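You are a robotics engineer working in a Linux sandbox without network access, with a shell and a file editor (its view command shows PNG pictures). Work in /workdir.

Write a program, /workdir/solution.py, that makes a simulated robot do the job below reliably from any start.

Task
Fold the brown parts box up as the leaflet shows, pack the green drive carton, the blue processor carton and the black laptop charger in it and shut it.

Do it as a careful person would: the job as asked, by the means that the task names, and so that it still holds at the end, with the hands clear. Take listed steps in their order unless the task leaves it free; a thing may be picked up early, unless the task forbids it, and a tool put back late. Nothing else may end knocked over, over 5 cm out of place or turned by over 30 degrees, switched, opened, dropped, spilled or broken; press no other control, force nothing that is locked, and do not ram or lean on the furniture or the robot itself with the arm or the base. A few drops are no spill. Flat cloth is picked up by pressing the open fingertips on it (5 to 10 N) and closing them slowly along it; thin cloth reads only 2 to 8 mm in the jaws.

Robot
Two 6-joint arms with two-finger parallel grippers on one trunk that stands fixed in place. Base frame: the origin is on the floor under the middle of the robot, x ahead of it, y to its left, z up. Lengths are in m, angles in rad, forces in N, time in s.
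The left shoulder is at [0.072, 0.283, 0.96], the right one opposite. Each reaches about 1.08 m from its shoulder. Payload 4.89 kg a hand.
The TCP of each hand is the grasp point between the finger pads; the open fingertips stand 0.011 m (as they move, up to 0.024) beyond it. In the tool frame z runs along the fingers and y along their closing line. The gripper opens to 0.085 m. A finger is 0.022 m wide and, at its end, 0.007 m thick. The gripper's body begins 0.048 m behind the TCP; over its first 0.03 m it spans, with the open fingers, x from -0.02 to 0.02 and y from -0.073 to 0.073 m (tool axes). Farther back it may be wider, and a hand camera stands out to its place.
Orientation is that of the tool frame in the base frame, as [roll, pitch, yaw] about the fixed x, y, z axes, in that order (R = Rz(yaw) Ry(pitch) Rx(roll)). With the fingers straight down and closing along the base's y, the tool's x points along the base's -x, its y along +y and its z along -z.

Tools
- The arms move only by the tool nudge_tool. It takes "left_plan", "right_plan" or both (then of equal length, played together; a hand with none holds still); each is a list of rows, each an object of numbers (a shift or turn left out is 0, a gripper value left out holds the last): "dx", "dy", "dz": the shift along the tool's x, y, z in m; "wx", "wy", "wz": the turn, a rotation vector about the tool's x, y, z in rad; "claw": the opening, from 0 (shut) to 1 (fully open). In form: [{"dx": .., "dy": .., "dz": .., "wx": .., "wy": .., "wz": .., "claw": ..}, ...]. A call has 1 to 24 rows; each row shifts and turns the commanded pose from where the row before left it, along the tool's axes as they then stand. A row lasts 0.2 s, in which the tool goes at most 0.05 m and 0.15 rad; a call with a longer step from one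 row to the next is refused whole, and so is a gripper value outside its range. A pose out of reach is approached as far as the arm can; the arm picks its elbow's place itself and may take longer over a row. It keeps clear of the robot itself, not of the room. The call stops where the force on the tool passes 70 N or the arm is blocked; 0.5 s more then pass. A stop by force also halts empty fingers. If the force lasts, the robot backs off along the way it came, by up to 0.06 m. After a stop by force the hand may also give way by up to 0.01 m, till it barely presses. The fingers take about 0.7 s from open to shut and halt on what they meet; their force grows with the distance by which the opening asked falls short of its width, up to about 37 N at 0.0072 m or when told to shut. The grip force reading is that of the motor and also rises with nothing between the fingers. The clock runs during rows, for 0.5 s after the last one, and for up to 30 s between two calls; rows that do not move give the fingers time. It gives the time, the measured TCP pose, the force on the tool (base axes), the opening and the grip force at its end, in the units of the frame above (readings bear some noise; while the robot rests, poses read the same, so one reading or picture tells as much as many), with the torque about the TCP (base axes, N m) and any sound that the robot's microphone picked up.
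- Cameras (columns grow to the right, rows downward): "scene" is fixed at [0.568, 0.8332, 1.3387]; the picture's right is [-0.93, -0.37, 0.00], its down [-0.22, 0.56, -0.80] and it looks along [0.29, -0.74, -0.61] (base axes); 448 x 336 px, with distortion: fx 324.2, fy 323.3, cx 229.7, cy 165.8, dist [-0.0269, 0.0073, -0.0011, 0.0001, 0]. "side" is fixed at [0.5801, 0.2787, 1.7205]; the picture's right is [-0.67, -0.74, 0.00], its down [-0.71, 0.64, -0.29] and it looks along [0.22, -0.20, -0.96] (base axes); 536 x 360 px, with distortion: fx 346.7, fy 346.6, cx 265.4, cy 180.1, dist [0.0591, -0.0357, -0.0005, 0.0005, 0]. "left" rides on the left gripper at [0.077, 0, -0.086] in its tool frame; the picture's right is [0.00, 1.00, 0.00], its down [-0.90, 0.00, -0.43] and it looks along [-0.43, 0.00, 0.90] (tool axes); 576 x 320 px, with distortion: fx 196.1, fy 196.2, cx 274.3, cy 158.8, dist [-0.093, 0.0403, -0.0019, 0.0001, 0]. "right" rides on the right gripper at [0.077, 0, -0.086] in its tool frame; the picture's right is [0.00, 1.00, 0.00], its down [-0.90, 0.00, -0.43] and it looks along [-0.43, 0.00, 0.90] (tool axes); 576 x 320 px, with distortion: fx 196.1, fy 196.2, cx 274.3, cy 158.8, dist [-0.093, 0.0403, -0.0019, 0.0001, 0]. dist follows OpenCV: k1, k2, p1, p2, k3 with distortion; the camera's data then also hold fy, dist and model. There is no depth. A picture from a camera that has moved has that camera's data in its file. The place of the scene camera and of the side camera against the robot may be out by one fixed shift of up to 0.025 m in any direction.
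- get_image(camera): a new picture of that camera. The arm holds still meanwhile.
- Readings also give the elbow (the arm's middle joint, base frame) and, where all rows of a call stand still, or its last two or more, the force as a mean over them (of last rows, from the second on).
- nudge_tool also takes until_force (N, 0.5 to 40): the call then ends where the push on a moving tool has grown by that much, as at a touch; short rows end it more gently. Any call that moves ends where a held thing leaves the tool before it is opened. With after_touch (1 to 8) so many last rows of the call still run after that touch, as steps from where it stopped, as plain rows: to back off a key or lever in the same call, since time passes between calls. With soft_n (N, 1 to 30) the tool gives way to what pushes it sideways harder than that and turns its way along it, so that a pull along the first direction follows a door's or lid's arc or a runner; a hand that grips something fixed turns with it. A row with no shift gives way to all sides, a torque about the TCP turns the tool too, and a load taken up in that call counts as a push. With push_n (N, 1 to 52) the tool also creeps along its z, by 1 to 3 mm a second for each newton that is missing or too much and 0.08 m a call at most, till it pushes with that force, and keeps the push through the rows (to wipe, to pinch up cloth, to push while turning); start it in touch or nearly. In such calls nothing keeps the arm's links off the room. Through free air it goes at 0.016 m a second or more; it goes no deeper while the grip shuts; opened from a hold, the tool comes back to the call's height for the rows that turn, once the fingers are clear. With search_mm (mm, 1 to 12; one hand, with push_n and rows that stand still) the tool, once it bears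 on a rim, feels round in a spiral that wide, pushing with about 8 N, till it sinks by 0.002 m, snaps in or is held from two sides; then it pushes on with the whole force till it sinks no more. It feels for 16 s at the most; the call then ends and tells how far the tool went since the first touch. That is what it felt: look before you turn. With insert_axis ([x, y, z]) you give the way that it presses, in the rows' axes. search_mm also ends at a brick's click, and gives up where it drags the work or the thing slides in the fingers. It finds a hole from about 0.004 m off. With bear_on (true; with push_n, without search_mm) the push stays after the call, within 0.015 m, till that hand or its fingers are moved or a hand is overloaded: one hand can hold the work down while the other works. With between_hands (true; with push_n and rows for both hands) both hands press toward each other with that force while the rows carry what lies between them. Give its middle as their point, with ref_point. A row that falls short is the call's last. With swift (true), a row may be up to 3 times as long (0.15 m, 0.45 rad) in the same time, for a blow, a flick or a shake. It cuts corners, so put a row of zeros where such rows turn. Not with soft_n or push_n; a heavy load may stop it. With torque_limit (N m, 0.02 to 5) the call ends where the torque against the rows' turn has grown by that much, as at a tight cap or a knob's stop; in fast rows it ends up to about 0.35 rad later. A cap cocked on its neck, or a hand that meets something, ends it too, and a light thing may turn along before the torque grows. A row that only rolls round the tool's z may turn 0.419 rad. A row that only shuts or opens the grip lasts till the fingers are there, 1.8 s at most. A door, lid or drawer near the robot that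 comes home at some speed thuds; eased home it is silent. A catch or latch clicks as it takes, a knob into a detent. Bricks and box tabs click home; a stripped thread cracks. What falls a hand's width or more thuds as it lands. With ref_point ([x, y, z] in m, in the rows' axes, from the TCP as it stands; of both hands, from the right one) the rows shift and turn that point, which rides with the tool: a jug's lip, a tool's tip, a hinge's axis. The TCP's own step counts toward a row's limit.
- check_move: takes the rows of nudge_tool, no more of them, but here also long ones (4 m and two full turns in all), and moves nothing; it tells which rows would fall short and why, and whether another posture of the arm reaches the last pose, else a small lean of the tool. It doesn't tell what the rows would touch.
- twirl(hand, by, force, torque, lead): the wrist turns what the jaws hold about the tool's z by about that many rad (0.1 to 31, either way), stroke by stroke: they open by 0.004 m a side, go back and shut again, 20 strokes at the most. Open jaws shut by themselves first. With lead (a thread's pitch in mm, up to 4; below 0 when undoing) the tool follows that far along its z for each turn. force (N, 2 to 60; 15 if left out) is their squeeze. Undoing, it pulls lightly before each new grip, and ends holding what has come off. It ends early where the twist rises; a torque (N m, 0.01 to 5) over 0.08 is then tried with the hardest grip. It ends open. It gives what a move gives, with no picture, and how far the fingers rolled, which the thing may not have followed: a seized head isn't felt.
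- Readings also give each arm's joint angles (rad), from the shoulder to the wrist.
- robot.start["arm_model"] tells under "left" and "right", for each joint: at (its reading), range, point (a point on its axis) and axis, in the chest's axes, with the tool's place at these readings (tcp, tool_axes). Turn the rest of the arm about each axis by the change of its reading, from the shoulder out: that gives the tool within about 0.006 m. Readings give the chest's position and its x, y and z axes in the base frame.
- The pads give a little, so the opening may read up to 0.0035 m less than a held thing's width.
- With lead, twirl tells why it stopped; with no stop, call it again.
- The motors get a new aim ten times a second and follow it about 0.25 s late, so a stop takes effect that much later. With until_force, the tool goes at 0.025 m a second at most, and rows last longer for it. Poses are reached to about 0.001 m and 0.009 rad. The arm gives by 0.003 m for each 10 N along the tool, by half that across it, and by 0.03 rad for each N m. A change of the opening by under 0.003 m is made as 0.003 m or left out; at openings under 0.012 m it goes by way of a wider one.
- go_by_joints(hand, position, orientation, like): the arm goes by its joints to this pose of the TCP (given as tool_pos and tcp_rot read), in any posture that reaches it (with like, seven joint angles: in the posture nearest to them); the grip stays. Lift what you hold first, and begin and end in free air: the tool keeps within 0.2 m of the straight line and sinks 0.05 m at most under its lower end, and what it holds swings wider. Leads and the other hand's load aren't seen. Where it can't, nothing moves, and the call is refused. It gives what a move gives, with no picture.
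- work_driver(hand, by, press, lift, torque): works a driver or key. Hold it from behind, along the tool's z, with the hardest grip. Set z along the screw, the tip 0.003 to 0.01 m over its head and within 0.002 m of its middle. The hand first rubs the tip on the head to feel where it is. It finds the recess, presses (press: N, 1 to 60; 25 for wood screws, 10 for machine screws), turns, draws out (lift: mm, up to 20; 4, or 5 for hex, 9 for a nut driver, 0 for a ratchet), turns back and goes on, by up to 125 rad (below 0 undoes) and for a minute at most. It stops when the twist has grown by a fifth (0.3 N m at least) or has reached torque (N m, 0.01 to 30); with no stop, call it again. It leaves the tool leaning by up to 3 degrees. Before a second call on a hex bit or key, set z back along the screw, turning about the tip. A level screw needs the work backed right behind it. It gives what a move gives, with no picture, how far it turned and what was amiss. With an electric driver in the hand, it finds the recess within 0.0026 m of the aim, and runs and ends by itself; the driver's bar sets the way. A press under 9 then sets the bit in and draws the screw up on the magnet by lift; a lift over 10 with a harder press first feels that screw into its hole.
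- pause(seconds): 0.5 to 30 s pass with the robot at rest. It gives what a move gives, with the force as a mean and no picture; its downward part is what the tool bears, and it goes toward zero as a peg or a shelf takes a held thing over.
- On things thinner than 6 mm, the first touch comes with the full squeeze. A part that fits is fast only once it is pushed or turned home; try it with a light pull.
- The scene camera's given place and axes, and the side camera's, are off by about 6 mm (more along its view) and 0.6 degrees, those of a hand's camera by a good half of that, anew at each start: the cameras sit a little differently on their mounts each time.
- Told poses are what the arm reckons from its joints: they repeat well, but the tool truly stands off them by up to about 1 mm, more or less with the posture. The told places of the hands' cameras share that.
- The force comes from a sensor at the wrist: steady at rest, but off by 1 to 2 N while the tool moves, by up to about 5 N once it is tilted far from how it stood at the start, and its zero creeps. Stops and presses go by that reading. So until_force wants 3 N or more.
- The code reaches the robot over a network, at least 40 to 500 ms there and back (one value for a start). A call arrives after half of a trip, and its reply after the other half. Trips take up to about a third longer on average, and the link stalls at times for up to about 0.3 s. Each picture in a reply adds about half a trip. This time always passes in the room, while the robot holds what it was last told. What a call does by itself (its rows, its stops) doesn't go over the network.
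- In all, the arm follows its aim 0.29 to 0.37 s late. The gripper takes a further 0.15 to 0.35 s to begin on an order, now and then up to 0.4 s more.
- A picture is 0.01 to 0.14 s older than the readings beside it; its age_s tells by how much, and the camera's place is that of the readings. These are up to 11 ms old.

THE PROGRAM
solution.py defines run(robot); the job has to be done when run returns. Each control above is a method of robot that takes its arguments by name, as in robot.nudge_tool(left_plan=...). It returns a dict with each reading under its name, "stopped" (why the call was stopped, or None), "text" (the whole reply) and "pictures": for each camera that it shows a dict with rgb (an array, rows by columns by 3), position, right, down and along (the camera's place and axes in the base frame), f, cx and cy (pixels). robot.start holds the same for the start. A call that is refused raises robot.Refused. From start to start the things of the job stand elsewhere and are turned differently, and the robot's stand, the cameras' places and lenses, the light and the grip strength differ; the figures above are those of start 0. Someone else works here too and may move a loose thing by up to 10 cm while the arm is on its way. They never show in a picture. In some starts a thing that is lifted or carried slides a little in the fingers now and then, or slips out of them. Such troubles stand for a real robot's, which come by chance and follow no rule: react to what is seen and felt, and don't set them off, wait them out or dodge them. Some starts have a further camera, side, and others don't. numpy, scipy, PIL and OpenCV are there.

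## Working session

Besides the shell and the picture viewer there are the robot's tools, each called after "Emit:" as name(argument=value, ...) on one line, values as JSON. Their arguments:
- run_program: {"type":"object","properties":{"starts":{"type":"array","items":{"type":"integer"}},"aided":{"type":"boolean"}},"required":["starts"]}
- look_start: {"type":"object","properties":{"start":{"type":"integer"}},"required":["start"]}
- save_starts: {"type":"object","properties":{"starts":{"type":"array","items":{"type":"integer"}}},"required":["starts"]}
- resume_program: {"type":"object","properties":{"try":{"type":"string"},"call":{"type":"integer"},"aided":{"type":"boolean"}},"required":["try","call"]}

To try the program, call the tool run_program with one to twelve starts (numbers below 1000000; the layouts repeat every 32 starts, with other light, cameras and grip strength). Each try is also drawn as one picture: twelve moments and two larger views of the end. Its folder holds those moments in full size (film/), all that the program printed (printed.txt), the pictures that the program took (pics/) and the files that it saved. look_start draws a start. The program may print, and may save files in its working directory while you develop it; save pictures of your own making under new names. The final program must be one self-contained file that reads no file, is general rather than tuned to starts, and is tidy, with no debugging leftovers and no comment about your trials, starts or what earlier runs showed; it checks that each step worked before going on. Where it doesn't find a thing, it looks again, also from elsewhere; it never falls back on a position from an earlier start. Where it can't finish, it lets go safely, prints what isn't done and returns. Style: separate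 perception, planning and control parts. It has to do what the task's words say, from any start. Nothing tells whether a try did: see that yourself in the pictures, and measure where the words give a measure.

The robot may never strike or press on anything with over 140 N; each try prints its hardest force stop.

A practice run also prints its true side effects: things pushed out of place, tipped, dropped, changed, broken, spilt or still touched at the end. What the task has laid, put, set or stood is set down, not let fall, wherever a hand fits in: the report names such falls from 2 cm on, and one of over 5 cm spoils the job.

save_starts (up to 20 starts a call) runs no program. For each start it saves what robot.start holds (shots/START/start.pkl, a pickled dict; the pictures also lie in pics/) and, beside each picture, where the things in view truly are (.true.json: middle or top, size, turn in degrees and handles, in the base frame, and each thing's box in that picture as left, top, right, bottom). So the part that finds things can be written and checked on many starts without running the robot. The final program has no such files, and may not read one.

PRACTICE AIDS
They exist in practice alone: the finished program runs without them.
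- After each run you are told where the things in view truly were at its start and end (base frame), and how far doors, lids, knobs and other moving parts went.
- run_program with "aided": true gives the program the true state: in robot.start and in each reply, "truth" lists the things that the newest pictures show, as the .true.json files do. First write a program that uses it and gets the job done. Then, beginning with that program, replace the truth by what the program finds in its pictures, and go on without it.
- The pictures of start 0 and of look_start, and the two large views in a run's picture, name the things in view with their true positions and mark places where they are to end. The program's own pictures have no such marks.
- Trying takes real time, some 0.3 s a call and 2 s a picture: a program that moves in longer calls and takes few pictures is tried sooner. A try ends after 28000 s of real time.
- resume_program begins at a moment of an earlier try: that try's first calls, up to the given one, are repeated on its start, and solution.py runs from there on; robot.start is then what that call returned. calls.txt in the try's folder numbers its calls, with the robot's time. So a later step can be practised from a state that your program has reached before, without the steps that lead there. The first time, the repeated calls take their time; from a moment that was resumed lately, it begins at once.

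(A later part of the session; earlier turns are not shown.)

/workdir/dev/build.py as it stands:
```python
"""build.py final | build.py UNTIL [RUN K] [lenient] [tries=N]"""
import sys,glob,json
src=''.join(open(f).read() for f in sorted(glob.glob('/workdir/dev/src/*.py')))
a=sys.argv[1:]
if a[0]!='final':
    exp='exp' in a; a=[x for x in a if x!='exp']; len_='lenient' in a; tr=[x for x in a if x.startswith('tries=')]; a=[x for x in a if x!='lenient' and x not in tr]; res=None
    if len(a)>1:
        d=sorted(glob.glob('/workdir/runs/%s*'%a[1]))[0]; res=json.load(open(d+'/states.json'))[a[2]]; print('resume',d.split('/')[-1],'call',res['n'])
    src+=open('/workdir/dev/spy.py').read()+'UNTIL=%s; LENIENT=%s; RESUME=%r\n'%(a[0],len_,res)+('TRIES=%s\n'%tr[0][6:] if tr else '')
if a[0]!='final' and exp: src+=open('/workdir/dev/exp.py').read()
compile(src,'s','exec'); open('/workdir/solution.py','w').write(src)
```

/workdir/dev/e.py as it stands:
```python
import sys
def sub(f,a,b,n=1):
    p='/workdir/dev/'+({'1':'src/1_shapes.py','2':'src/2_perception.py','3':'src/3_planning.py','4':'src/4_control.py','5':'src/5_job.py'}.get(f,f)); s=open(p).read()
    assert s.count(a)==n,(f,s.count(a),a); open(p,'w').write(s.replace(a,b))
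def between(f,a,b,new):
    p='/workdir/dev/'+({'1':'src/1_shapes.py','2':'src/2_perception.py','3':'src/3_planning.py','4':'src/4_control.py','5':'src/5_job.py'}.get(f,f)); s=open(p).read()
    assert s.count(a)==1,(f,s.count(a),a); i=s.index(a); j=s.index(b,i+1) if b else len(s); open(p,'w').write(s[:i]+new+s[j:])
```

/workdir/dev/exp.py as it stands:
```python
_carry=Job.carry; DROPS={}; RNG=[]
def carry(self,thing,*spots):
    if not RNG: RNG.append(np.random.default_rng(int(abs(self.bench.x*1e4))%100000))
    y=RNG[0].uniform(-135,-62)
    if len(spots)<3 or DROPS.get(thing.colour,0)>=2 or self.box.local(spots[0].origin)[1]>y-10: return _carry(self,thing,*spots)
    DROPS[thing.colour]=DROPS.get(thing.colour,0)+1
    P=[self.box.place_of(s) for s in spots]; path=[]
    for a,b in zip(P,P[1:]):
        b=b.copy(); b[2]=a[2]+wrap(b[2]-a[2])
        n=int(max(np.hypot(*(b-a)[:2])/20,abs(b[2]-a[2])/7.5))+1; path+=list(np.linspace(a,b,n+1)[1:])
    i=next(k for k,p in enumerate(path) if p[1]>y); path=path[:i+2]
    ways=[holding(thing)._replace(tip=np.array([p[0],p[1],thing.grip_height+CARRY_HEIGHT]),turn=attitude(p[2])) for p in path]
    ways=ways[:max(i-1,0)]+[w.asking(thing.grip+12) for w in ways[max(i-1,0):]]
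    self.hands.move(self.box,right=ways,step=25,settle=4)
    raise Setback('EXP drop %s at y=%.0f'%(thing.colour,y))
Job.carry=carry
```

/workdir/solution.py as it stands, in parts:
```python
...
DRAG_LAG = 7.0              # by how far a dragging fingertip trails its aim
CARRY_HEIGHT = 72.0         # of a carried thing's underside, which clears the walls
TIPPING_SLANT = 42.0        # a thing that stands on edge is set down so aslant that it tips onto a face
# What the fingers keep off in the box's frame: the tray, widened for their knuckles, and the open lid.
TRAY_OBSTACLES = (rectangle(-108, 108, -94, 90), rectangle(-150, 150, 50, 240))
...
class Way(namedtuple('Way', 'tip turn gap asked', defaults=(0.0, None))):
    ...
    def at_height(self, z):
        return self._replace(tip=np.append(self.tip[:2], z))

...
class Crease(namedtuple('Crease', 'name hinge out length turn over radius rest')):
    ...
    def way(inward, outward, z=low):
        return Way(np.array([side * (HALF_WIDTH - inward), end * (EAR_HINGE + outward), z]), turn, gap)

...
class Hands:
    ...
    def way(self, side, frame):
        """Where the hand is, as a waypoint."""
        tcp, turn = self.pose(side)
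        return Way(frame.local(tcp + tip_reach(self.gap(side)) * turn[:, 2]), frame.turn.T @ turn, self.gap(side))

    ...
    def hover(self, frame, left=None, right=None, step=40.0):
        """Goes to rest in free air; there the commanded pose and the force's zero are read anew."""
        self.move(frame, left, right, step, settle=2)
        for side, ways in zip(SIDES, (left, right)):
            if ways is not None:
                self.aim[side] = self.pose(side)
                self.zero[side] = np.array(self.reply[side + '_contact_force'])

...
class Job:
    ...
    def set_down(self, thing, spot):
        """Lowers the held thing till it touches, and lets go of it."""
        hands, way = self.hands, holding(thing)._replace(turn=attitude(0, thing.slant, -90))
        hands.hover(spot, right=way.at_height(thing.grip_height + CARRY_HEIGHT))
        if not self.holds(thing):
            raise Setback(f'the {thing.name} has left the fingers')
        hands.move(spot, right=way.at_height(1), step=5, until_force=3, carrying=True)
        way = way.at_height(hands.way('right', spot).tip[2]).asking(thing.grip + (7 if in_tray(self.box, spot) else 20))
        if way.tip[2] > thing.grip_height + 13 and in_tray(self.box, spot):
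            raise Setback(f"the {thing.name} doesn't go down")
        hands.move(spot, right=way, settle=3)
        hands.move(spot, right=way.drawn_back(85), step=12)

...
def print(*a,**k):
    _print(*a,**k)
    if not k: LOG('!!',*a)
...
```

```bash
cd /workdir && sed -n 60,330p dev/src/3_planning.py
```

```text
        points = 1000 * (np.array(model['point']) + chest)
        across, roll = np.array(model['axis'][1]), np.array(model['axis'][6])
        self.shoulder = points[0]
        self.offset = (points[5] - points[0]) @ across
        self.upper = np.linalg.norm(np.cross(points[3] - points[1], across))
        self.fore = np.linalg.norm(np.cross(points[4] - points[3], across))
        self.wrist = np.linalg.norm(np.cross(points[6] - points[5], roll))
        self.hand = abs((1000 * (np.array(model['tcp']) + chest) - points[5]) @ roll)
        self.most_pitch, self.most_roll = np.degrees([model['range'][4][1], model['range'][6][1]])

    def posture(self, tcp, turn):
        middle = tcp - self.hand * turn[:, 2]
        reach = middle - self.shoulder
        bearing = np.arctan2(reach[1], reach[0]) - np.arcsin(self.offset / np.hypot(*reach[:2]))
        ahead, across = np.array([[np.cos(bearing), np.sin(bearing), 0], [-np.sin(bearing), np.cos(bearing), 0]])
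        back = np.cross(across, turn[:, 2])
        back /= np.linalg.norm(back)
        fore_end = middle + self.wrist * back - self.offset * across
        span = fore_end - self.shoulder
        length = np.linalg.norm(span)
        slope = np.arctan2(span[2], span @ ahead) - np.arccos(
            min((self.fore ** 2 + length ** 2 - self.upper ** 2) / (2 * self.fore * length), 1))
        pitch = 90 + np.degrees(np.arctan2(-back[2], -back @ ahead) - slope)
        roll = np.degrees(np.arctan2(-back @ turn[:, 1], back @ turn[:, 0]))
        balls = [(fore_end, 72), (middle + self.wrist * back, 60), (middle, 60), (tcp + turn @ CAMERA, 32),
                 (tcp - 120 * turn[:, 2], 45)] + [(tcp + turn @ [0, side * 60, -62], 22) for side in (-1, 1)]
        balls += [(fore_end - share * span, 50) for share in (0.08, 0.16, 0.24)]
        return Posture(self.upper + self.fore - length, pitch, roll, balls)

    def leeway(self, bench, frame, ways):
        """How far the arm stays from its limits and from the shelf at the worst of these waypoints."""
        margins = []
        for way in ways:
            posture = self.posture(*tool_pose(frame, way))
            margins += [posture.spare - 3, 3 * (self.most_pitch - posture.pitch),
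                        self.most_roll - 10 - abs(posture.roll)]
            for middle, radius in posture.balls:
                x, y, _ = bench.local(middle)
                margins.append(np.hypot(max(SHELF[0] - x, 0), max(y - SHELF[1], 0)) - radius - 10)
        return min(margins)

    def first_within_reach(self, bench, frame, attitudes, ways_at):
        """The first attitude at which the waypoints `ways_at` it are well within reach, or else the best one."""
        return max(attitudes, key=lambda turn: min(self.leeway(bench, frame, ways_at(turn)), 12))

    def halfway(self, first, last):
        """The pose between two others by which the wrist doesn't roll against its stop."""
        tcp = (first[0] + last[0]) / 2
        turn = first[1] @ Rotation.from_rotvec(Rotation.from_matrix(first[1].T @ last[1]).as_rotvec() / 2).as_matrix()
        roll = (self.posture(*first[:2]).roll + self.posture(*last[:2]).roll) / 2
        if abs(wrap(roll - self.posture(tcp, turn).roll)) > 90:
            axis = first[1][:, 2] + last[1][:, 2]
            axis /= np.linalg.norm(axis)
            turn = Rotation.align_vectors([axis], [first[1][:, 2]])[0].as_matrix() @ first[1]
            turn = turn @ about(UP, roll - self.posture(tcp, turn).roll)
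        return tcp, turn, last[2]


def outline_of(polygons, spacing=14.0):
    return np.vstack([along_outline(corners, spacing)[0] for corners in polygons])[:, :2]


def placed(points, places):
    """Flat points, moved to each of the places (x, y, yaw)."""
    places = np.asarray(places, float)
    turned = (points[:, 0] + 1j * points[:, 1]) * np.exp(1j * np.radians(places[..., 2:]))
    return np.stack([turned.real, turned.imag], -1) + places[..., None, :2]


def choose_place(clearance, bench, polygons, wanted_y):
    """A place at the bench's edge where this outline is free, near the base frame's `wanted_y`."""
    places = np.array([(OVERHANG_PLACE, y, 0.0) for y in np.arange(200.0, 600.0, 2)])
    rings = [np.mean(corners, axis=0) * (1 - share) + np.array(corners) * share
             for corners in polygons for share in (1.0, 0.7, 0.4, 0.1)]
    room = clearance.at(placed(outline_of(rings), places)).min(1)
    best = np.argmax(np.minimum(room, 22) - 0.03 * abs(places[:, 1] + bench.y - wanted_y))
    if room[best] < -8:
        raise Setback("there is no room for the box at the bench's edge")
    return places[best]


def folding_place(clearance, bench):
    """Where the flat blank is folded, with room for the fingers beside it."""
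    fingers = rectangle(-180, 180, -135, 135)
    return choose_place(clearance, bench, [panel.corners for panel in PANELS.values()] + [fingers], 160.0)


def packing_place(clearance, bench):
    """Where the tray gets its lid and is packed, with room for the fingers at both ends."""
    return choose_place(clearance, bench, [rectangle(-100, 100, -112, 340), rectangle(-165, 165, 190, 270)], 110.0)


def plan_slide(clearance, start, goal):
    """Places (x, y, yaw) by which the blank slides from start to goal past the obstacles, in short turns."""
    def shifted(places, by):
        return np.concatenate([placed(np.array([[0.0, by]]), places)[..., 0, :], places[..., 2:]], -1)

    start, goal = shifted(np.array(start), BLANK_MIDDLE), shifted(np.array(goal), BLANK_MIDDLE)
    goal[2] = start[2] + wrap(goal[2] - start[2])
    outline = outline_of([panel.corners for name, panel in PANELS.items() if name != 'floor'], 25.0) - [0, BLANK_MIDDLE]
    weights = np.array([1.0, 1.0, 2.5])

    def cost(routes):
        legs = np.diff(routes, axis=1)
        places = routes[:, :-1, None] + legs[:, :, None] * np.linspace(0.02, 0.98, 14)[:, None]
        points = placed(outline, places)
        room = clearance.at(points.reshape(-1, len(outline), 2)).min(1).reshape(places.shape[:3])
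        room = np.minimum(room, places[..., 0] - 30)
        length = np.linalg.norm(legs * weights, axis=2)
        return np.sum(length * np.mean(1 + (np.maximum(20 - room, 0) / 6) ** 3, axis=2), axis=1)

    random = np.random.default_rng(0)
    route = np.linspace(start, goal, 4)
    scales = np.array([1.0, 1.0, 0.1 + abs(goal - start)[2] / 200])
    for spread in (70, 50, 35, 25, 15, 10):
        routes = np.tile(route, (300, 1, 1))
        routes[1:, 1:3] += random.normal(size=(299, 2, 3)) * spread * scales
        route = routes[np.argmin(cost(routes))]
    if np.hypot(*(goal - start)[:2]) < 25 and abs(goal - start)[2] > 2:
        route[1:3, 0] += 25         # it turns more readily while it slides
    stops = [start]
    for corner in route[1:]:
        pieces = int(abs(corner - stops[-1])[2] // 30) + 1
        stops += list(np.linspace(stops[-1], corner, pieces + 1)[1:])
    return shifted(np.array(stops), -BLANK_MIDDLE)


def finger_spots(places, sign):
    """Points of the blank to the left (1) or right (-1) of its middle that stay on the bench at all these places.

    The farthest from the middle come first, as they turn the blank best.
    """
    yaw = np.mean([places[0][2], places[-1][2]])
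    polygons = [np.float32(panel.corners) for panel in PANELS.values()]
    ring = np.array([spoke(X, angle)[[0, 2]] for angle in range(0, 360, 45)]) * 22
    for radius, aside in itertools.product((175, 160, 140, 115, 100, 85), (0, 15, -15, 30, -30)):
        point = np.array([0, BLANK_MIDDLE]) + placed(np.array([[0, sign * radius]]), [0, 0, aside - yaw])[0]
        on_card = all(any(cv2.pointPolygonTest(corners, tuple(map(float, point + offset)), False) >= 0
                          for corners in polygons) for offset in ring)
        if on_card and placed(point[None], places)[:, 0, 0].min() > 25:
            yield point


def plan_drag(arms, bench, stops):
    """Waypoints in the bench's frame for the two fingertips that take the blank through the stops."""
    places = np.vstack([np.linspace(start, end, 5)[:-1] for start, end in zip(stops, stops[1:])] + [stops[-1]])

    def best_path(side, sign, leans):
        options = []
        for point in itertools.islice(finger_spots(places, sign), 12):
            track = placed(point[None], places)[:, 0]
            last_leg = track[-1] - track[-2]
            track = np.vstack([track, track[-1] + DRAG_LAG * last_leg / max(np.linalg.norm(last_leg), 0.5)])
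            for lean in leans:
                path = [Way(np.append(spot, 0), attitude(0, *lean)) for spot in track]
                options.append((arms[side].leeway(bench, bench, path), path))
                if options[-1][0] > 15:
                    return path
        leeway, path = max(options, key=lambda option: option[0], default=(-1, None))
        if leeway < 0:
            raise Setback(f'there is no room for the {side} hand on the blank')
        return path

    return {'left': best_path('left', 1, [(15, 90)]),
            'right': best_path('right', -1, [(15, -90), (0, 0), (15, -150), (30, -150), (40, -170)])}


def room_for(points, obstacles):
    """The least distance from the points to the obstacles, each a frame and a rectangle or a block in it."""
    gaps = [np.inf]
    for frame, corners in obstacles:
        low, high = np.min(corners, axis=0), np.max(corners, axis=0)
        local = frame.local(points)[:, :len(low)]
        beyond = np.maximum(low - local, local - high)
        gaps.append(np.min(np.linalg.norm(np.maximum(beyond, 0), axis=1) + np.minimum(beyond.max(1), 0)))
    return min(gaps)


def in_tray(box, frame):
    x, y, _ = box.local(frame.origin)
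    return abs(x) < HALF_WIDTH and abs(y) < HALF_DEPTH


def berth_of(thing, box):
    """The frame of the grasp with which the thing is set into the tray."""
    return box.child(*thing.berth, 90, CARD)


def well_packed(thing, box, frame):
    """Whether the thing lies clear of where the lid's wings and flap go, and of the berths yet to be filled."""
    outline = frame.world(along_outline(thing.corners, 3.0)[0])
    berths = [(berth_of(other, box).child(0, 0, other.grip_yaw), other.corners)
              for other in THINGS[THINGS.index(thing) + 1:]]
    x, y, _ = box.local(outline).T
    return abs(x).max() < 83 and y.min() > -60 and y.max() < 74 and room_for(outline, berths) > 3


def holding(thing):
    """The hand with the thing between its fingers, in the frame of a grasp."""
    return Way(thing.grip_height * UP, attitude(), thing.grip, thing.grip - thing.squeeze)


def plan_grasp(arm, bench, thing, frame, obstacles, margin=0.0):
    """The best upright grasp of the thing, or None."""
    options = []
    for yaw in thing.grip_yaw + np.arange(0.0, 360.0, thing.period):
        hand = frame.child(0, 0, yaw)
        for gap in np.minimum(thing.grip + np.array([20.0, 11.0]), FULL_GAP):
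            ways = [Way([0, 0, z], attitude(), gap) for z in (thing.grip_height, 85)]
            fingers = np.vstack([along_outline(rectangle(-FLANK, FLANK, side * gap / 2, side * (gap / 2 + 10)), 5.0)[0]
                                 for side in (-1, 1)])
            room = room_for(hand.world(fingers), obstacles)
            if room > 3 + margin and arm.leeway(bench, hand, ways) > margin:
                options.append((min(room, 10) + gap / 4 - abs(wrap(hand.yaw - bench.yaw - 60)) / 60, Grasp(hand, gap)))
    return max(options, default=(0, None))[1]


def drawing_attitude(arm, bench, tips, solids):
    """The most upright attitude in which the shut fingers can touch these points in the bench's frame, or None."""
    leans, bearings, yaws = (15, 25, 35, 45, 52, 56, 60, 65), (180, 150, 165, 210, 142), (-90, -125, 130)
    for lean, toward, yaw in itertools.product(leans, bearings, yaws):
        ways = [Way(tip, attitude(yaw, lean, toward)) for tip in tips]
        if (arm.leeway(bench, bench, ways + [way.moved(70 * UP) for way in ways]) > 5
                and room_for(np.vstack([finger_points(bench, way) for way in ways]), solids) > 3):
            return ways[0].turn
    return None


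def plan_fetch(arm, bench, box, thing, frame, obstacles, solids):
    """Where a fingertip can draw the thing so that it can be grasped, and the hand's attitude; or None."""
    start = bench.place_of(frame)
    if drawing_attitude(arm, bench, [np.append(start[:2], thing.height)], solids) is None:
        return None
    outline = along_outline(thing.corners, 10.0)[0]
    least = min(room_for(frame.world(outline), obstacles) - 1.0, 6.0)
    spots = np.array(list(itertools.product(np.arange(55.0, 330.0, 15), np.arange(60.0, 480.0, 15))))
    spots = spots[np.argsort(np.linalg.norm(spots - start[:2], axis=1))]
    for margin, spot in itertools.product((18.0, 6.0), spots):
        goal = bench.child(*spot, start[2])
        if box.local(goal.origin)[1] > 0 or room_for(goal.world(outline), obstacles) < margin:
            continue
        if plan_grasp(arm, bench, thing, goal, obstacles, margin) is None:
            continue
        path = np.linspace(start[:2], spot, 12)
        if room_for(np.vstack([bench.child(*place, start[2]).world(outline) for place in path]), obstacles) < least:
            continue
        turn = drawing_attitude(arm, bench, [np.append(place, thing.height) for place in path[[0, 4, 8, -1]]], solids)
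        if turn is not None:
            return goal, turn
    return None


def level_under(pose, bench):
    """The level frame on the bench under a pose."""
    return Frame(*pose.origin[:2], bench.z, np.degrees(np.arctan2(pose.turn[1, 0], pose.turn[0, 0])))


def grasp_axes(thing, middle):
    """Ways to set the fingers across a block that lies any way: the width gripped, and axes whose z is the way out."""
    for across, upward in itertools.permutations(range(3), 2):
        y, along_edge = middle.turn[:, across], middle.turn[:, upward] * np.sign(middle.turn[2, upward])
        for z, sign in itertools.product((along_edge, UP - y[2] * y), (1, -1)):
            if thing.size[across] < FULL_GAP - 10 and z[2] > 0.72 * np.linalg.norm(z):
                z = z / np.linalg.norm(z)
                yield thing.size[across], np.c_[np.cross(sign * y, z), sign * y, z]


def finger_points(frame, way):
    """Points throughout the fingers."""
    tcp, turn = tool_pose(frame, way)
    points = []
```

```bash
cd /workdir/dev && PYTHONPATH=. python3 - <<'E'
from e import *
sub('3', "CARRY_HEIGHT = 72.0         # of a carried thing's underside, which clears the walls\n",
 "CARRY_HEIGHT = 72.0         # of a carried thing's underside, which clears the walls\nREADY_HEIGHT = 60.0         # from where it is lowered by feel\n")
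sub('5', "hands.hover(spot, right=way.at_height(thing.grip_height + CARRY_HEIGHT))", "hands.hover(spot, right=way.at_height(thing.grip_height + READY_HEIGHT))")
E
cd /workdir && python3 dev/build.py final && awk 'length>120' solution.py; python3 -m pyflakes solution.py 2>&1 | head; wc -l solution.py; tail -20 solution.py; grep -n "spy\|truth\|open(" solution.py | head; cp solution.py tmp/final_060.py; rm -rf tmp/src_060; cp -r dev/src tmp/src_060; diff tmp/final_058.py solution.py | wc -l
python3 - <<'E'
import random
random.seed(6060)
used={220699, 859955, 848953, 837716, 296417, 20912, 747738, 680158, 740882, 4324, 524159, 867709, 39452, 484815, 323882, 421005, 894262, 197664, 508357, 314101, 285422, 774568, 869925, 296995, 373737, 238892, 284177, 234516, 894522, 152670}
s=[]
while len(s)<12:
    n=random.randrange(1000,1000000)
    if n not in used and n%32 not in [k%32 for k in s]: s.append(n)
print(s,[k%32 for k in s])
E
ls runs | tail -3
```

```text
python3.13: No module named pyflakes
2034 solution.py
            raise Setback("the lid doesn't go down")
        hands.wait(15)
        hands.move(box, left=home[-1].moved(8 * UP), step=1.5)
        self.bends.update(back=88, lid=91)
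        self.inspect(*SIDES)
        if self.bends['back'] + self.bends['lid'] < 173:
            raise Setback("the lid has sprung open again")


def run(robot):
    job = Job(robot)
    steps = job.steps()
    for number, (_, step) in enumerate(steps):
        try:
            job.attempt(step)
        except Exception as trouble:
            job.let_go()
            print(f'Stopped, as {trouble}. Not done: ' + '; '.join(title for title, _ in steps[number:]) + '.')
            return
    print('The box is folded, packed and shut.')
57
[805196, 116874, 184829, 175721, 709416, 749687, 171706, 592959, 109182, 686308, 594356, 149664] [12, 10, 29, 9, 8, 23, 26, 31, 30, 4, 20, 0]
059_start373737
059_start869925
059_start894522
```

Emit:
run_program(starts=[805196,116874,184829,175721,709416,749687,171706,592959,109182,686308])

```text
start 805196: the program ran to its end; ended at 874 s after 324 calls; force stops 0; side effects: none; picture: runs/060_start805196/film.png
truly, at the start (base frame, m): brown parts box middle [0.732, 0.151, 0.741], turned -3.0 degrees; green drive carton middle [0.796, -0.12, 0.749], turned -140.0 degrees; brown parts box inside top [0.732, 0.152, 0.743], turned -3.0 degrees; blue processor carton middle [0.662, -0.15, 0.75], turned 156.0 degrees; black laptop charger middle [0.909, -0.17, 0.753], turned -19.0 degrees; brown parts box left back ear middle [0.621, 0.259, 0.741], turned to 0.0 degrees (shut 90.0, open 0.0); brown parts box left side middle [0.615, 0.157, 0.741], turned to 0.0 degrees (shut 90.0, open 0.0); large fan rotor middle [0.91, -0.38, 0.961], turned to 0.0 degrees (shut 0.0, open 360.0); large case fan middle [0.91, -0.38, 0.96], turned -90.0 degrees; brown parts box left lid wing middle [0.637, 0.359, 0.741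], turned to 0.0 degrees (shut 90.0, open 0.0); brown parts box back wall middle [0.737, 0.253, 0.741], turned to -0.0 degrees (shut 90.0, open 0.0); brown parts box left front ear middle [0.609, 0.055, 0.741], turned to -0.0 degrees (shut 90.0, open 0.0); brown parts box inner wall middle [0.723, -0.009, 0.741], turned to -0.0 degrees (shut 90.0, open 0.0); brown parts box lid middle [0.743, 0.35, 0.741], turned to 0.0 degrees (shut 90.0, open 0.0); brown parts box wall top middle [0.724, 0.02, 0.741], turned to -0.0 degrees (shut 90.0, open 0.0); brown parts box front wall middle [0.726, 0.049, 0.741], turned to -0.0 degrees (shut 90.0, open 0.0)
truly, at the end (base frame, m): brown parts box middle [0.686, 0.112, 0.741], turned -1.0 degrees; green drive carton middle [0.645, 0.113, 0.752], turned -91.0 degrees; brown parts box inside top [0.686, 0.114, 0.743], turned -1.0 degrees; blue processor carton middle [0.716, 0.145, 0.753], turned 180.0 degrees; black laptop charger middle [0.714, 0.083, 0.756], turned 0.0 degrees; brown parts box wall top middle [0.685, 0.038, 0.793], turned to 79.8 degrees (shut 90.0, open 0.0); brown parts box lid flap middle [0.685, 0.047, 0.771], turned to 87.3 degrees (shut 90.0, open 0.0); brown parts box front wall middle [0.685, 0.035, 0.767], turned to 89.5 degrees (shut 90.0, open 0.0); brown parts box inner wall middle [0.685, 0.042, 0.769], turned to 99.3 degrees (shut 90.0, open 0.0); brown parts box lid middle [0.686, 0.119, 0.792], turned to 92.5 degrees (shut 90.0, open 0.0); brown parts box right front ear middle [0.747, 0.038, 0.767], turned to 89.6 degrees (shut 90.0, open 0.0); brown parts box left front ear middle [0.623, 0.039, 0.767], turned to 89.6 degrees (shut 90.0, open 0.0); brown parts box right lid wing middle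 [0.773, 0.115, 0.773], turned to 90.9 degrees (shut 90.0, open 0.0); brown parts box left lid wing middle [0.6, 0.117, 0.773], turned to 91.2 degrees (shut 90.0, open 0.0); brown parts box right side middle [0.777, 0.111, 0.767], turned to 90.6 degrees (shut 90.0, open 0.0); brown parts box left side middle [0.595, 0.113, 0.767], turned to 90.1 degrees (shut 90.0, open 0.0)
truly, parts that move: brown parts box left back ear turns from 90 (shut) to 0 (open) degrees: 0 at the start, -41.4 to 165.3 on the way, 90 at the end; brown parts box left side turns from 90 (shut) to 0 (open) degrees: 0 at the start, -1.4 to 149.8 on the way, 90.1 at the end; large fan rotor turns from 0 (shut) to 360 (open) degrees: 0 at the start, 0 to 0 on the way, 0 at the end; brown parts box left lid wing turns from 90 (shut) to 0 (open) degrees: 0 at the start, -3.7 to 152.5 on the way, 91.2 at the end; brown parts box back wall turns from 90 (shut) to 0 (open) degrees: -0 at the start, -0 to 90.5 on the way, 90.4 at the end; brown parts box left front ear turns from 90 (shut) to 0 (open) degrees: -0 at the start, -41.4 to 160.8 on the way, 89.6 at the end; brown parts box inner wall turns from 90 (shut) to 0 (open) degrees: -0 at the start, -0 to 118.6 on the way, 99.3 at the end; brown parts box lid turns from 90 (shut) to 0 (open) degrees: 0 at the start, -0.7 to 92.5 on the way, 92.5 at the end
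The box is folded, packed and shut.

start 116874: the program ran to its end; ended at 827 s after 325 calls; force stops 0; side effects: none; picture: runs/060_start116874/film.png
truly, at the start (base frame, m): brown parts box middle [0.802, 0.076, 0.741], turned -23.0 degrees; green drive carton middle [0.795, -0.145, 0.749], turned 165.0 degrees; brown parts box inside top [0.803, 0.078, 0.743], turned -23.0 degrees; blue processor carton middle [0.683, -0.146, 0.75], turned -179.0 degrees; black laptop charger middle [0.922, -0.133, 0.753], turned -71.0 degrees; brown parts box left side middle [0.694, 0.122, 0.741], turned to 0.0 degrees (shut 90.0, open 0.0); brown parts box left front ear middle [0.654, 0.027, 0.741], turned to -0.0 degrees (shut 90.0, open 0.0); brown parts box left back ear middle [0.734, 0.216, 0.741], turned to 0.0 degrees (shut 90.0, open 0.0); brown parts box inner wall middle [0.74, -0.071, 0.741], turned to -0.0 degrees (shut 90.0, open 0.0); large fan rotor middle [0.96, -0.38, 0.961], turned to 0.0 degrees (shut 0.0, open 360.0); large case fan middle [0.96, -0.38, 0.96], turned -90.0 degrees; brown parts box wall top middle [0.751, -0.045, 0.741], turned to -0.0 degrees (shut 90.0, open 0.0); brown parts box left lid wing middle [0.783, 0.304, 0.741], turned to 0.0 degrees (shut 90.0, open 0.0); brown parts box front wall middle [0.762, -0.018, 0.741], turned to -0.0 degrees (shut 90.0, open 0.0); small fan rotor middle [0.96, -0.52, 0.961], turned to 0.0 degrees (shut 0.0, open 360.0); small case fan middle [0.96, -0.52, 0.96], turned -90.0 degrees
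truly, at the end (base frame, m): brown parts box middle [0.738, 0.11, 0.741], turned 0.0 degrees; green drive carton middle [0.699, 0.112, 0.752], turned -90.0 degrees; brown parts box inside top [0.738, 0.112, 0.743], turned 0.0 degrees; blue processor carton middle [0.769, 0.142, 0.753], turned -180.0 degrees; black laptop charger middle [0.767, 0.08, 0.756], turned 0.0 degrees; brown parts box wall top middle [0.738, 0.037, 0.793], turned to 80.8 degrees (shut 90.0, open 0.0); brown parts box lid flap middle [0.738, 0.045, 0.771], turned to 87.3 degrees (shut 90.0, open 0.0); brown parts box front wall middle [0.738, 0.033, 0.767], turned to 89.5 degrees (shut 90.0, open 0.0); brown parts box inner wall middle [0.738, 0.041, 0.768], turned to 98.3 degrees (shut 90.0, open 0.0); brown parts box lid middle [0.738, 0.117, 0.793], turned to 92.4 degrees (shut 90.0, open 0.0); brown parts box left front ear middle [0.676, 0.037, 0.767], turned to 89.6 degrees (shut 90.0, open 0.0); brown parts box right front ear middle [0.8, 0.037, 0.767], turned to 89.6 degrees (shut 90.0, open 0.0); brown parts box left lid wing middle [0.652, 0.115, 0.773], turned to 92.9 degrees (shut 90.0, open 0.0); brown parts box right lid wing middle [0.825, 0.114, 0.773], turned to 91.4 degrees (shut 90.0, open 0.0); brown parts box left side middle [0.647, 0.111, 0.767], turned to 90.5 degrees (shut 90.0, open 0.0); brown parts box right side middle [0.83, 0.11, 0.767], turned to 90.5 degrees (shut 90.0, open 0.0)
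truly, parts that move: brown parts box left side turns from 90 (shut) to 0 (open) degrees: 0 at the start, -2.7 to 152.5 on the way, 90.5 at the end; brown parts box left front ear turns from 90 (shut) to 0 (open) degrees: -0 at the start, -51.3 to 160.8 on the way, 89.6 at the end; brown parts box left back ear turns from 90 (shut) to 0 (open) degrees: 0 at the start, -51.2 to 165.7 on the way, 88.7 at the end; brown parts box inner wall turns from 90 (shut) to 0 (open) degrees: -0 at the start, -0 to 108.6 on the way, 98.3 at the end; large fan rotor turns from 0 (shut) to 360 (open) degrees: 0 at the start, 0 to 0 on the way, 0 at the end; brown parts box wall top turns from 90 (shut) to 0 (open) degrees: -0 at the start, -0 to 98.7 on the way, 80.8 at the end; brown parts box left lid wing turns from 90 (shut) to 0 (open) degrees: 0 at the start, -5.2 to 155.3 on the way, 92.9 at the end; brown parts box front wall turns from 90 (shut) to 0 (open) degrees: -0 at the start, -0 to 90.7 on the way, 89.5 at the end
The box is folded, packed and shut.

start 184829: the program ran to its end; ended at 765 s after 310 calls; force stops 0; side effects: none; picture: runs/060_start184829/film.png
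truly, at the start (base frame, m): brown parts box middle [0.765, 0.091, 0.741], turned -18.0 degrees; green drive carton middle [0.774, -0.182, 0.749], turned -33.0 degrees; brown parts box inside top [0.765, 0.093, 0.743], turned -18.0 degrees; blue processor carton middle [0.668, -0.145, 0.75], turned -174.0 degrees; black laptop charger middle [0.945, -0.206, 0.753], turned -17.0 degrees; brown parts box left back ear middle [0.686, 0.225, 0.741], turned to 0.0 degrees (shut 90.0, open 0.0); brown parts box left lid wing middle [0.727, 0.317, 0.741], turned to 0.0 degrees (shut 90.0, open 0.0); brown parts box back wall middle [0.797, 0.188, 0.741], turned to -0.0 degrees (shut 90.0, open 0.0); brown parts box left side middle [0.654, 0.128, 0.741], turned to -0.0 degrees (shut 90.0, open 0.0); brown parts box lid middle [0.828, 0.28, 0.741], turned to 0.0 degrees (shut 90.0, open 0.0); brown parts box lid flap middle [0.857, 0.368, 0.741], turned to 0.0 degrees (shut 90.0, open 0.0); brown parts box left front ear middle [0.621, 0.031, 0.741], turned to -0.0 degrees (shut 90.0, open 0.0); brown parts box right back ear middle [0.908, 0.151, 0.741], turned to 0.0 degrees (shut 90.0, open 0.0); brown parts box right lid wing middle [0.93, 0.25, 0.741], turned to 0.0 degrees (shut 90.0, open 0.0); brown parts box front wall middle [0.733, -0.006, 0.741], turned to -0.0 degrees (shut 90.0, open 0.0); brown parts box right side middle [0.876, 0.054, 0.741], turned to 0.0 degrees (shut 90.0, open 0.0)
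truly, at the end (base frame, m): brown parts box middle [0.737, 0.098, 0.741], turned 0.0 degrees; green drive carton middle [0.695, 0.1, 0.752], turned -91.0 degrees; brown parts box inside top [0.737, 0.1, 0.743], turned 0.0 degrees; blue processor carton middle [0.766, 0.131, 0.753], turned 180.0 degrees; black laptop charger middle [0.765, 0.07, 0.756], turned 0.0 degrees; brown parts box wall top middle [0.737, 0.025, 0.793], turned to 80.9 degrees (shut 90.0, open 0.0); brown parts box lid flap middle [0.737, 0.033, 0.773], turned to 87.7 degrees (shut 90.0, open 0.0); brown parts box front wall middle [0.737, 0.021, 0.767], turned to 89.5 degrees (shut 90.0, open 0.0); brown parts box inner wall middle [0.737, 0.028, 0.768], turned to 98.2 degrees (shut 90.0, open 0.0); brown parts box lid middle [0.737, 0.105, 0.793], turned to 92.0 degrees (shut 90.0, open 0.0); brown parts box right front ear middle [0.799, 0.025, 0.767], turned to 89.6 degrees (shut 90.0, open 0.0); brown parts box left front ear middle [0.675, 0.025, 0.766], turned to 89.6 degrees (shut 90.0, open 0.0); brown parts box right lid wing middle [0.823, 0.102, 0.774], turned to 91.0 degrees (shut 90.0, open 0.0); brown parts box left lid wing middle [0.651, 0.102, 0.774], turned to 92.4 degrees (shut 90.0, open 0.0); brown parts box right side middle [0.828, 0.098, 0.767], turned to 90.5 degrees (shut 90.0, open 0.0); brown parts box left side middle [0.646, 0.098, 0.767], turned to 91.5 degrees (shut 90.0, open 0.0)
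truly, parts that move: brown parts box left back ear turns from 90 (shut) to 0 (open) degrees: 0 at the start, -46.9 to 164.9 on the way, 88.5 at the end; brown parts box left lid wing turns from 90 (shut) to 0 (open) degrees: 0 at the start, -5.2 to 154.5 on the way, 92.4 at the end; brown parts box back wall turns from 90 (shut) to 0 (open) degrees: -0 at the start, -0 to 90.5 on the way, 90.3 at the end; brown parts box left side turns from 90 (shut) to 0 (open) degrees: -0 at the start, -3.1 to 151.3 on the way, 91.5 at the end; brown parts box lid turns from 90 (shut) to 0 (open) degrees: 0 at the start, -0.7 to 92.2 on the way, 92 at the end; brown parts box lid flap turns from 90 (shut) to 0 (open) degrees: 0 at the start, 0 to 137.9 on the way, 87.7 at the end; brown parts box left front ear turns from 90 (shut) to 0 (open) degrees: -0 at the start, -46.9 to 160 on the way, 89.6 at the end; brown parts box right back ear turns from 90 (shut) to 0 (open) degrees: 0 at the start, -59.3 to 167.1 on the way, 90 at the end
The box is folded, packed and shut.

start 175721: the program ran to its end; ended at 809 s after 314 calls; force stops 0; side effects: none; picture: runs/060_start175721/film.png
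truly, at the start (base frame, m): brown parts box middle [0.754, 0.135, 0.741], turned 5.0 degrees; green drive carton middle [0.766, -0.129, 0.749], turned -117.0 degrees; brown parts box inside top [0.754, 0.137, 0.743], turned 5.0 degrees; blue processor carton middle [0.646, -0.146, 0.75], turned -104.0 degrees; black laptop charger middle [0.919, -0.127, 0.753], turned 103.0 degrees; brown parts box left back ear middle [0.63, 0.228, 0.741], turned to 0.0 degrees (shut 90.0, open 0.0); brown parts box left side middle [0.637, 0.126, 0.741], turned to 0.0 degrees (shut 90.0, open 0.0); brown parts box left lid wing middle [0.632, 0.329, 0.741], turned to 0.0 degrees (shut 90.0, open 0.0); brown parts box back wall middle [0.746, 0.237, 0.741], turned to -0.0 degrees (shut 90.0, open 0.0); brown parts box left front ear middle [0.646, 0.024, 0.741], turned to -0.0 degrees (shut 90.0, open 0.0); brown parts box lid middle [0.739, 0.334, 0.741], turned to 0.0 degrees (shut 90.0, open 0.0); brown parts box front wall middle [0.762, 0.033, 0.741], turned to -0.0 degrees (shut 90.0, open 0.0); brown parts box wall top middle [0.765, 0.005, 0.741], turned to -0.0 degrees (shut 90.0, open 0.0); brown parts box right back ear middle [0.863, 0.246, 0.741], turned to 0.0 degrees (shut 90.0, open 0.0); brown parts box lid flap middle [0.731, 0.426, 0.741], turned to 0.0 degrees (shut 90.0, open 0.0); brown parts box right side middle [0.871, 0.145, 0.741], turned to 0.0 degrees (shut 90.0, open 0.0)
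truly, at the end (base frame, m): brown parts box middle [0.687, 0.113, 0.741], turned 0.0 degrees; green drive carton middle [0.647, 0.114, 0.752], turned -90.0 degrees; brown parts box inside top [0.687, 0.115, 0.743], turned 0.0 degrees; blue processor carton middle [0.716, 0.146, 0.753], turned -90.0 degrees; black laptop charger middle [0.716, 0.084, 0.756], turned 180.0 degrees; brown parts box wall top middle [0.687, 0.039, 0.793], turned to 82.3 degrees (shut 90.0, open 0.0); brown parts box lid flap middle [0.687, 0.048, 0.773], turned to 87.7 degrees (shut 90.0, open 0.0); brown parts box front wall middle [0.687, 0.036, 0.767], turned to 89.5 degrees (shut 90.0, open 0.0); brown parts box inner wall middle [0.687, 0.043, 0.768], turned to 96.8 degrees (shut 90.0, open 0.0); brown parts box lid middle [0.687, 0.12, 0.793], turned to 92.0 degrees (shut 90.0, open 0.0); brown parts box left front ear middle [0.625, 0.039, 0.767], turned to 89.6 degrees (shut 90.0, open 0.0); brown parts box right front ear middle [0.749, 0.039, 0.767], turned to 89.6 degrees (shut 90.0, open 0.0); brown parts box left lid wing middle [0.601, 0.117, 0.774], turned to 92.6 degrees (shut 90.0, open 0.0); brown parts box right lid wing middle [0.774, 0.117, 0.774], turned to 91.5 degrees (shut 90.0, open 0.0); brown parts box right side middle [0.779, 0.113, 0.767], turned to 90.5 degrees (shut 90.0, open 0.0); brown parts box left side middle [0.596, 0.113, 0.767], turned to 90.3 degrees (shut 90.0, open 0.0)
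truly, parts that move: brown parts box left back ear turns from 90 (shut) to 0 (open) degrees: 0 at the start, -43.1 to 166 on the way, 89.6 at the end; brown parts box left side turns from 90 (shut) to 0 (open) degrees: 0 at the start, -2.1 to 150.3 on the way, 90.3 at the end; brown parts box left lid wing turns from 90 (shut) to 0 (open) degrees: 0 at the start, -4.1 to 154.7 on the way, 92.6 at the end; brown parts box back wall turns from 90 (shut) to 0 (open) degrees: -0 at the start, -0 to 90.5 on the way, 90.5 at the end; brown parts box left front ear turns from 90 (shut) to 0 (open) degrees: -0 at the start, -43.2 to 160.8 on the way, 89.6 at the end; brown parts box lid turns from 90 (shut) to 0 (open) degrees: 0 at the start, -0.8 to 92.2 on the way, 92 at the end; brown parts box front wall turns from 90 (shut) to 0 (open) degrees: -0 at the start, -0 to 90.6 on the way, 89.5 at the end; brown parts box wall top turns from 90 (shut) to 0 (open) degrees: -0 at the start, -0 to 98.6 on the way, 82.3 at the end
The box is folded, packed and shut.

start 709416: the program ran to its end; ended at 792 s after 315 calls; force stops 0; side effects: none; picture: runs/060_start709416/film.png
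truly, at the start (base frame, m): brown parts box middle [0.759, 0.095, 0.741], turned 4.0 degrees; green drive carton middle [0.734, -0.165, 0.749], turned 125.0 degrees; brown parts box inside top [0.759, 0.097, 0.743], turned 4.0 degrees; blue processor carton middle [0.622, -0.131, 0.75], turned -50.0 degrees; black laptop charger middle [0.9, -0.135, 0.753], turned 53.0 degrees; brown parts box left lid wing middle [0.637, 0.289, 0.741], turned to 0.0 degrees (shut 90.0, open 0.0); large fan rotor middle [0.91, -0.38, 0.961], turned to 0.0 degrees (shut 0.0, open 360.0); large case fan middle [0.91, -0.38, 0.96], turned -90.0 degrees; brown parts box left back ear middle [0.634, 0.188, 0.741], turned to 0.0 degrees (shut 90.0, open 0.0); brown parts box lid middle [0.743, 0.294, 0.741], turned to 0.0 degrees (shut 90.0, open 0.0); brown parts box back wall middle [0.751, 0.197, 0.741], turned to -0.0 degrees (shut 90.0, open 0.0); brown parts box lid flap middle [0.736, 0.386, 0.741], turned to 0.0 degrees (shut 90.0, open 0.0); brown parts box left side middle [0.642, 0.086, 0.741], turned to 0.0 degrees (shut 90.0, open 0.0); brown parts box right lid wing middle [0.849, 0.306, 0.741], turned to 0.0 degrees (shut 90.0, open 0.0); small fan rotor middle [0.91, -0.52, 0.961], turned to 0.0 degrees (shut 0.0, open 360.0); small case fan middle [0.91, -0.52, 0.96], turned -90.0 degrees
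truly, at the end (base frame, m): brown parts box middle [0.686, 0.109, 0.741], turned 0.0 degrees; green drive carton middle [0.644, 0.112, 0.752], turned -91.0 degrees; brown parts box inside top [0.686, 0.111, 0.743], turned 0.0 degrees; blue processor carton middle [0.714, 0.142, 0.753], turned -1.0 degrees; black laptop charger middle [0.713, 0.083, 0.756], turned -1.0 degrees; brown parts box wall top middle [0.686, 0.036, 0.793], turned to 82.7 degrees (shut 90.0, open 0.0); brown parts box lid flap middle [0.686, 0.044, 0.772], turned to 87.6 degrees (shut 90.0, open 0.0); brown parts box front wall middle [0.686, 0.032, 0.767], turned to 89.5 degrees (shut 90.0, open 0.0); brown parts box inner wall middle [0.686, 0.04, 0.768], turned to 96.4 degrees (shut 90.0, open 0.0); brown parts box lid middle [0.686, 0.116, 0.793], turned to 92.1 degrees (shut 90.0, open 0.0); brown parts box right front ear middle [0.748, 0.035, 0.767], turned to 89.6 degrees (shut 90.0, open 0.0); brown parts box left front ear middle [0.624, 0.036, 0.767], turned to 89.6 degrees (shut 90.0, open 0.0); brown parts box right lid wing middle [0.773, 0.113, 0.774], turned to 90.6 degrees (shut 90.0, open 0.0); brown parts box left lid wing middle [0.6, 0.114, 0.774], turned to 92.6 degrees (shut 90.0, open 0.0); brown parts box right side middle [0.777, 0.109, 0.767], turned to 90.6 degrees (shut 90.0, open 0.0); brown parts box left side middle [0.595, 0.11, 0.767], turned to 90.5 degrees (shut 90.0, open 0.0)
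truly, parts that move: brown parts box left lid wing turns from 90 (shut) to 0 (open) degrees: 0 at the start, -4.2 to 154.8 on the way, 92.6 at the end; large fan rotor turns from 0 (shut) to 360 (open) degrees: 0 at the start, 0 to 0 on the way, 0 at the end; brown parts box left back ear turns from 90 (shut) to 0 (open) degrees: 0 at the start, -49.5 to 165 on the way, 88.9 at the end; brown parts box lid turns from 90 (shut) to 0 (open) degrees: 0 at the start, -0.7 to 92.2 on the way, 92.1 at the end; brown parts box back wall turns from 90 (shut) to 0 (open) degrees: -0 at the start, -0 to 90.5 on the way, 90.3 at the end; brown parts box lid flap turns from 90 (shut) to 0 (open) degrees: 0 at the start, 0 to 137.3 on the way, 87.6 at the end; brown parts box left side turns from 90 (shut) to 0 (open) degrees: 0 at the start, -1.7 to 152 on the way, 90.5 at the end; brown parts box right lid wing turns from 90 (shut) to 0 (open) degrees: 0 at the start, 0 to 151.5 on the way, 90.6 at the end
The box is folded, packed and shut.

start 749687: the program ran to its end; ended at 919 s after 322 calls; force stops 0; side effects: none; picture: runs/060_start749687/film.png
truly, at the start (base frame, m): brown parts box middle [0.763, 0.067, 0.741], turned -1.0 degrees; green drive carton middle [0.858, -0.207, 0.749], turned -179.0 degrees; brown parts box inside top [0.763, 0.068, 0.743], turned -1.0 degrees; blue processor carton middle [0.742, -0.229, 0.75], turned -64.0 degrees; black laptop charger middle [0.962, -0.168, 0.753], turned 4.0 degrees; large fan rotor middle [0.96, -0.48, 0.961], turned to 0.0 degrees (shut 0.0, open 360.0); large case fan middle [0.96, -0.48, 0.96], turned -90.0 degrees; brown parts box left back ear middle [0.648, 0.171,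 0.741], turned to 0.0 degrees (shut 90.0, open 0.0); brown parts box left side middle [0.645, 0.069, 0.741], turned to -0.0 degrees (shut 90.0, open 0.0); brown parts box left lid wing middle [0.66, 0.271, 0.741], turned to 0.0 degrees (shut 90.0, open 0.0); brown parts box back wall middle [0.765, 0.169, 0.741], turned to -0.0 degrees (shut 90.0, open 0.0); brown parts box left front ear middle [0.643, -0.034, 0.741], turned to -0.0 degrees (shut 90.0, open 0.0); brown parts box lid middle [0.767, 0.266, 0.741], turned to 0.0 degrees (shut 90.0, open 0.0); small fan rotor middle [0.96, -0.62, 0.961], turned to 0.0 degrees (shut 0.0, open 360.0); small case fan middle [0.96, -0.62, 0.96], turned -90.0 degrees; brown parts box front wall middle [0.76, -0.036, 0.741], turned to -0.0 degrees (shut 90.0, open 0.0)
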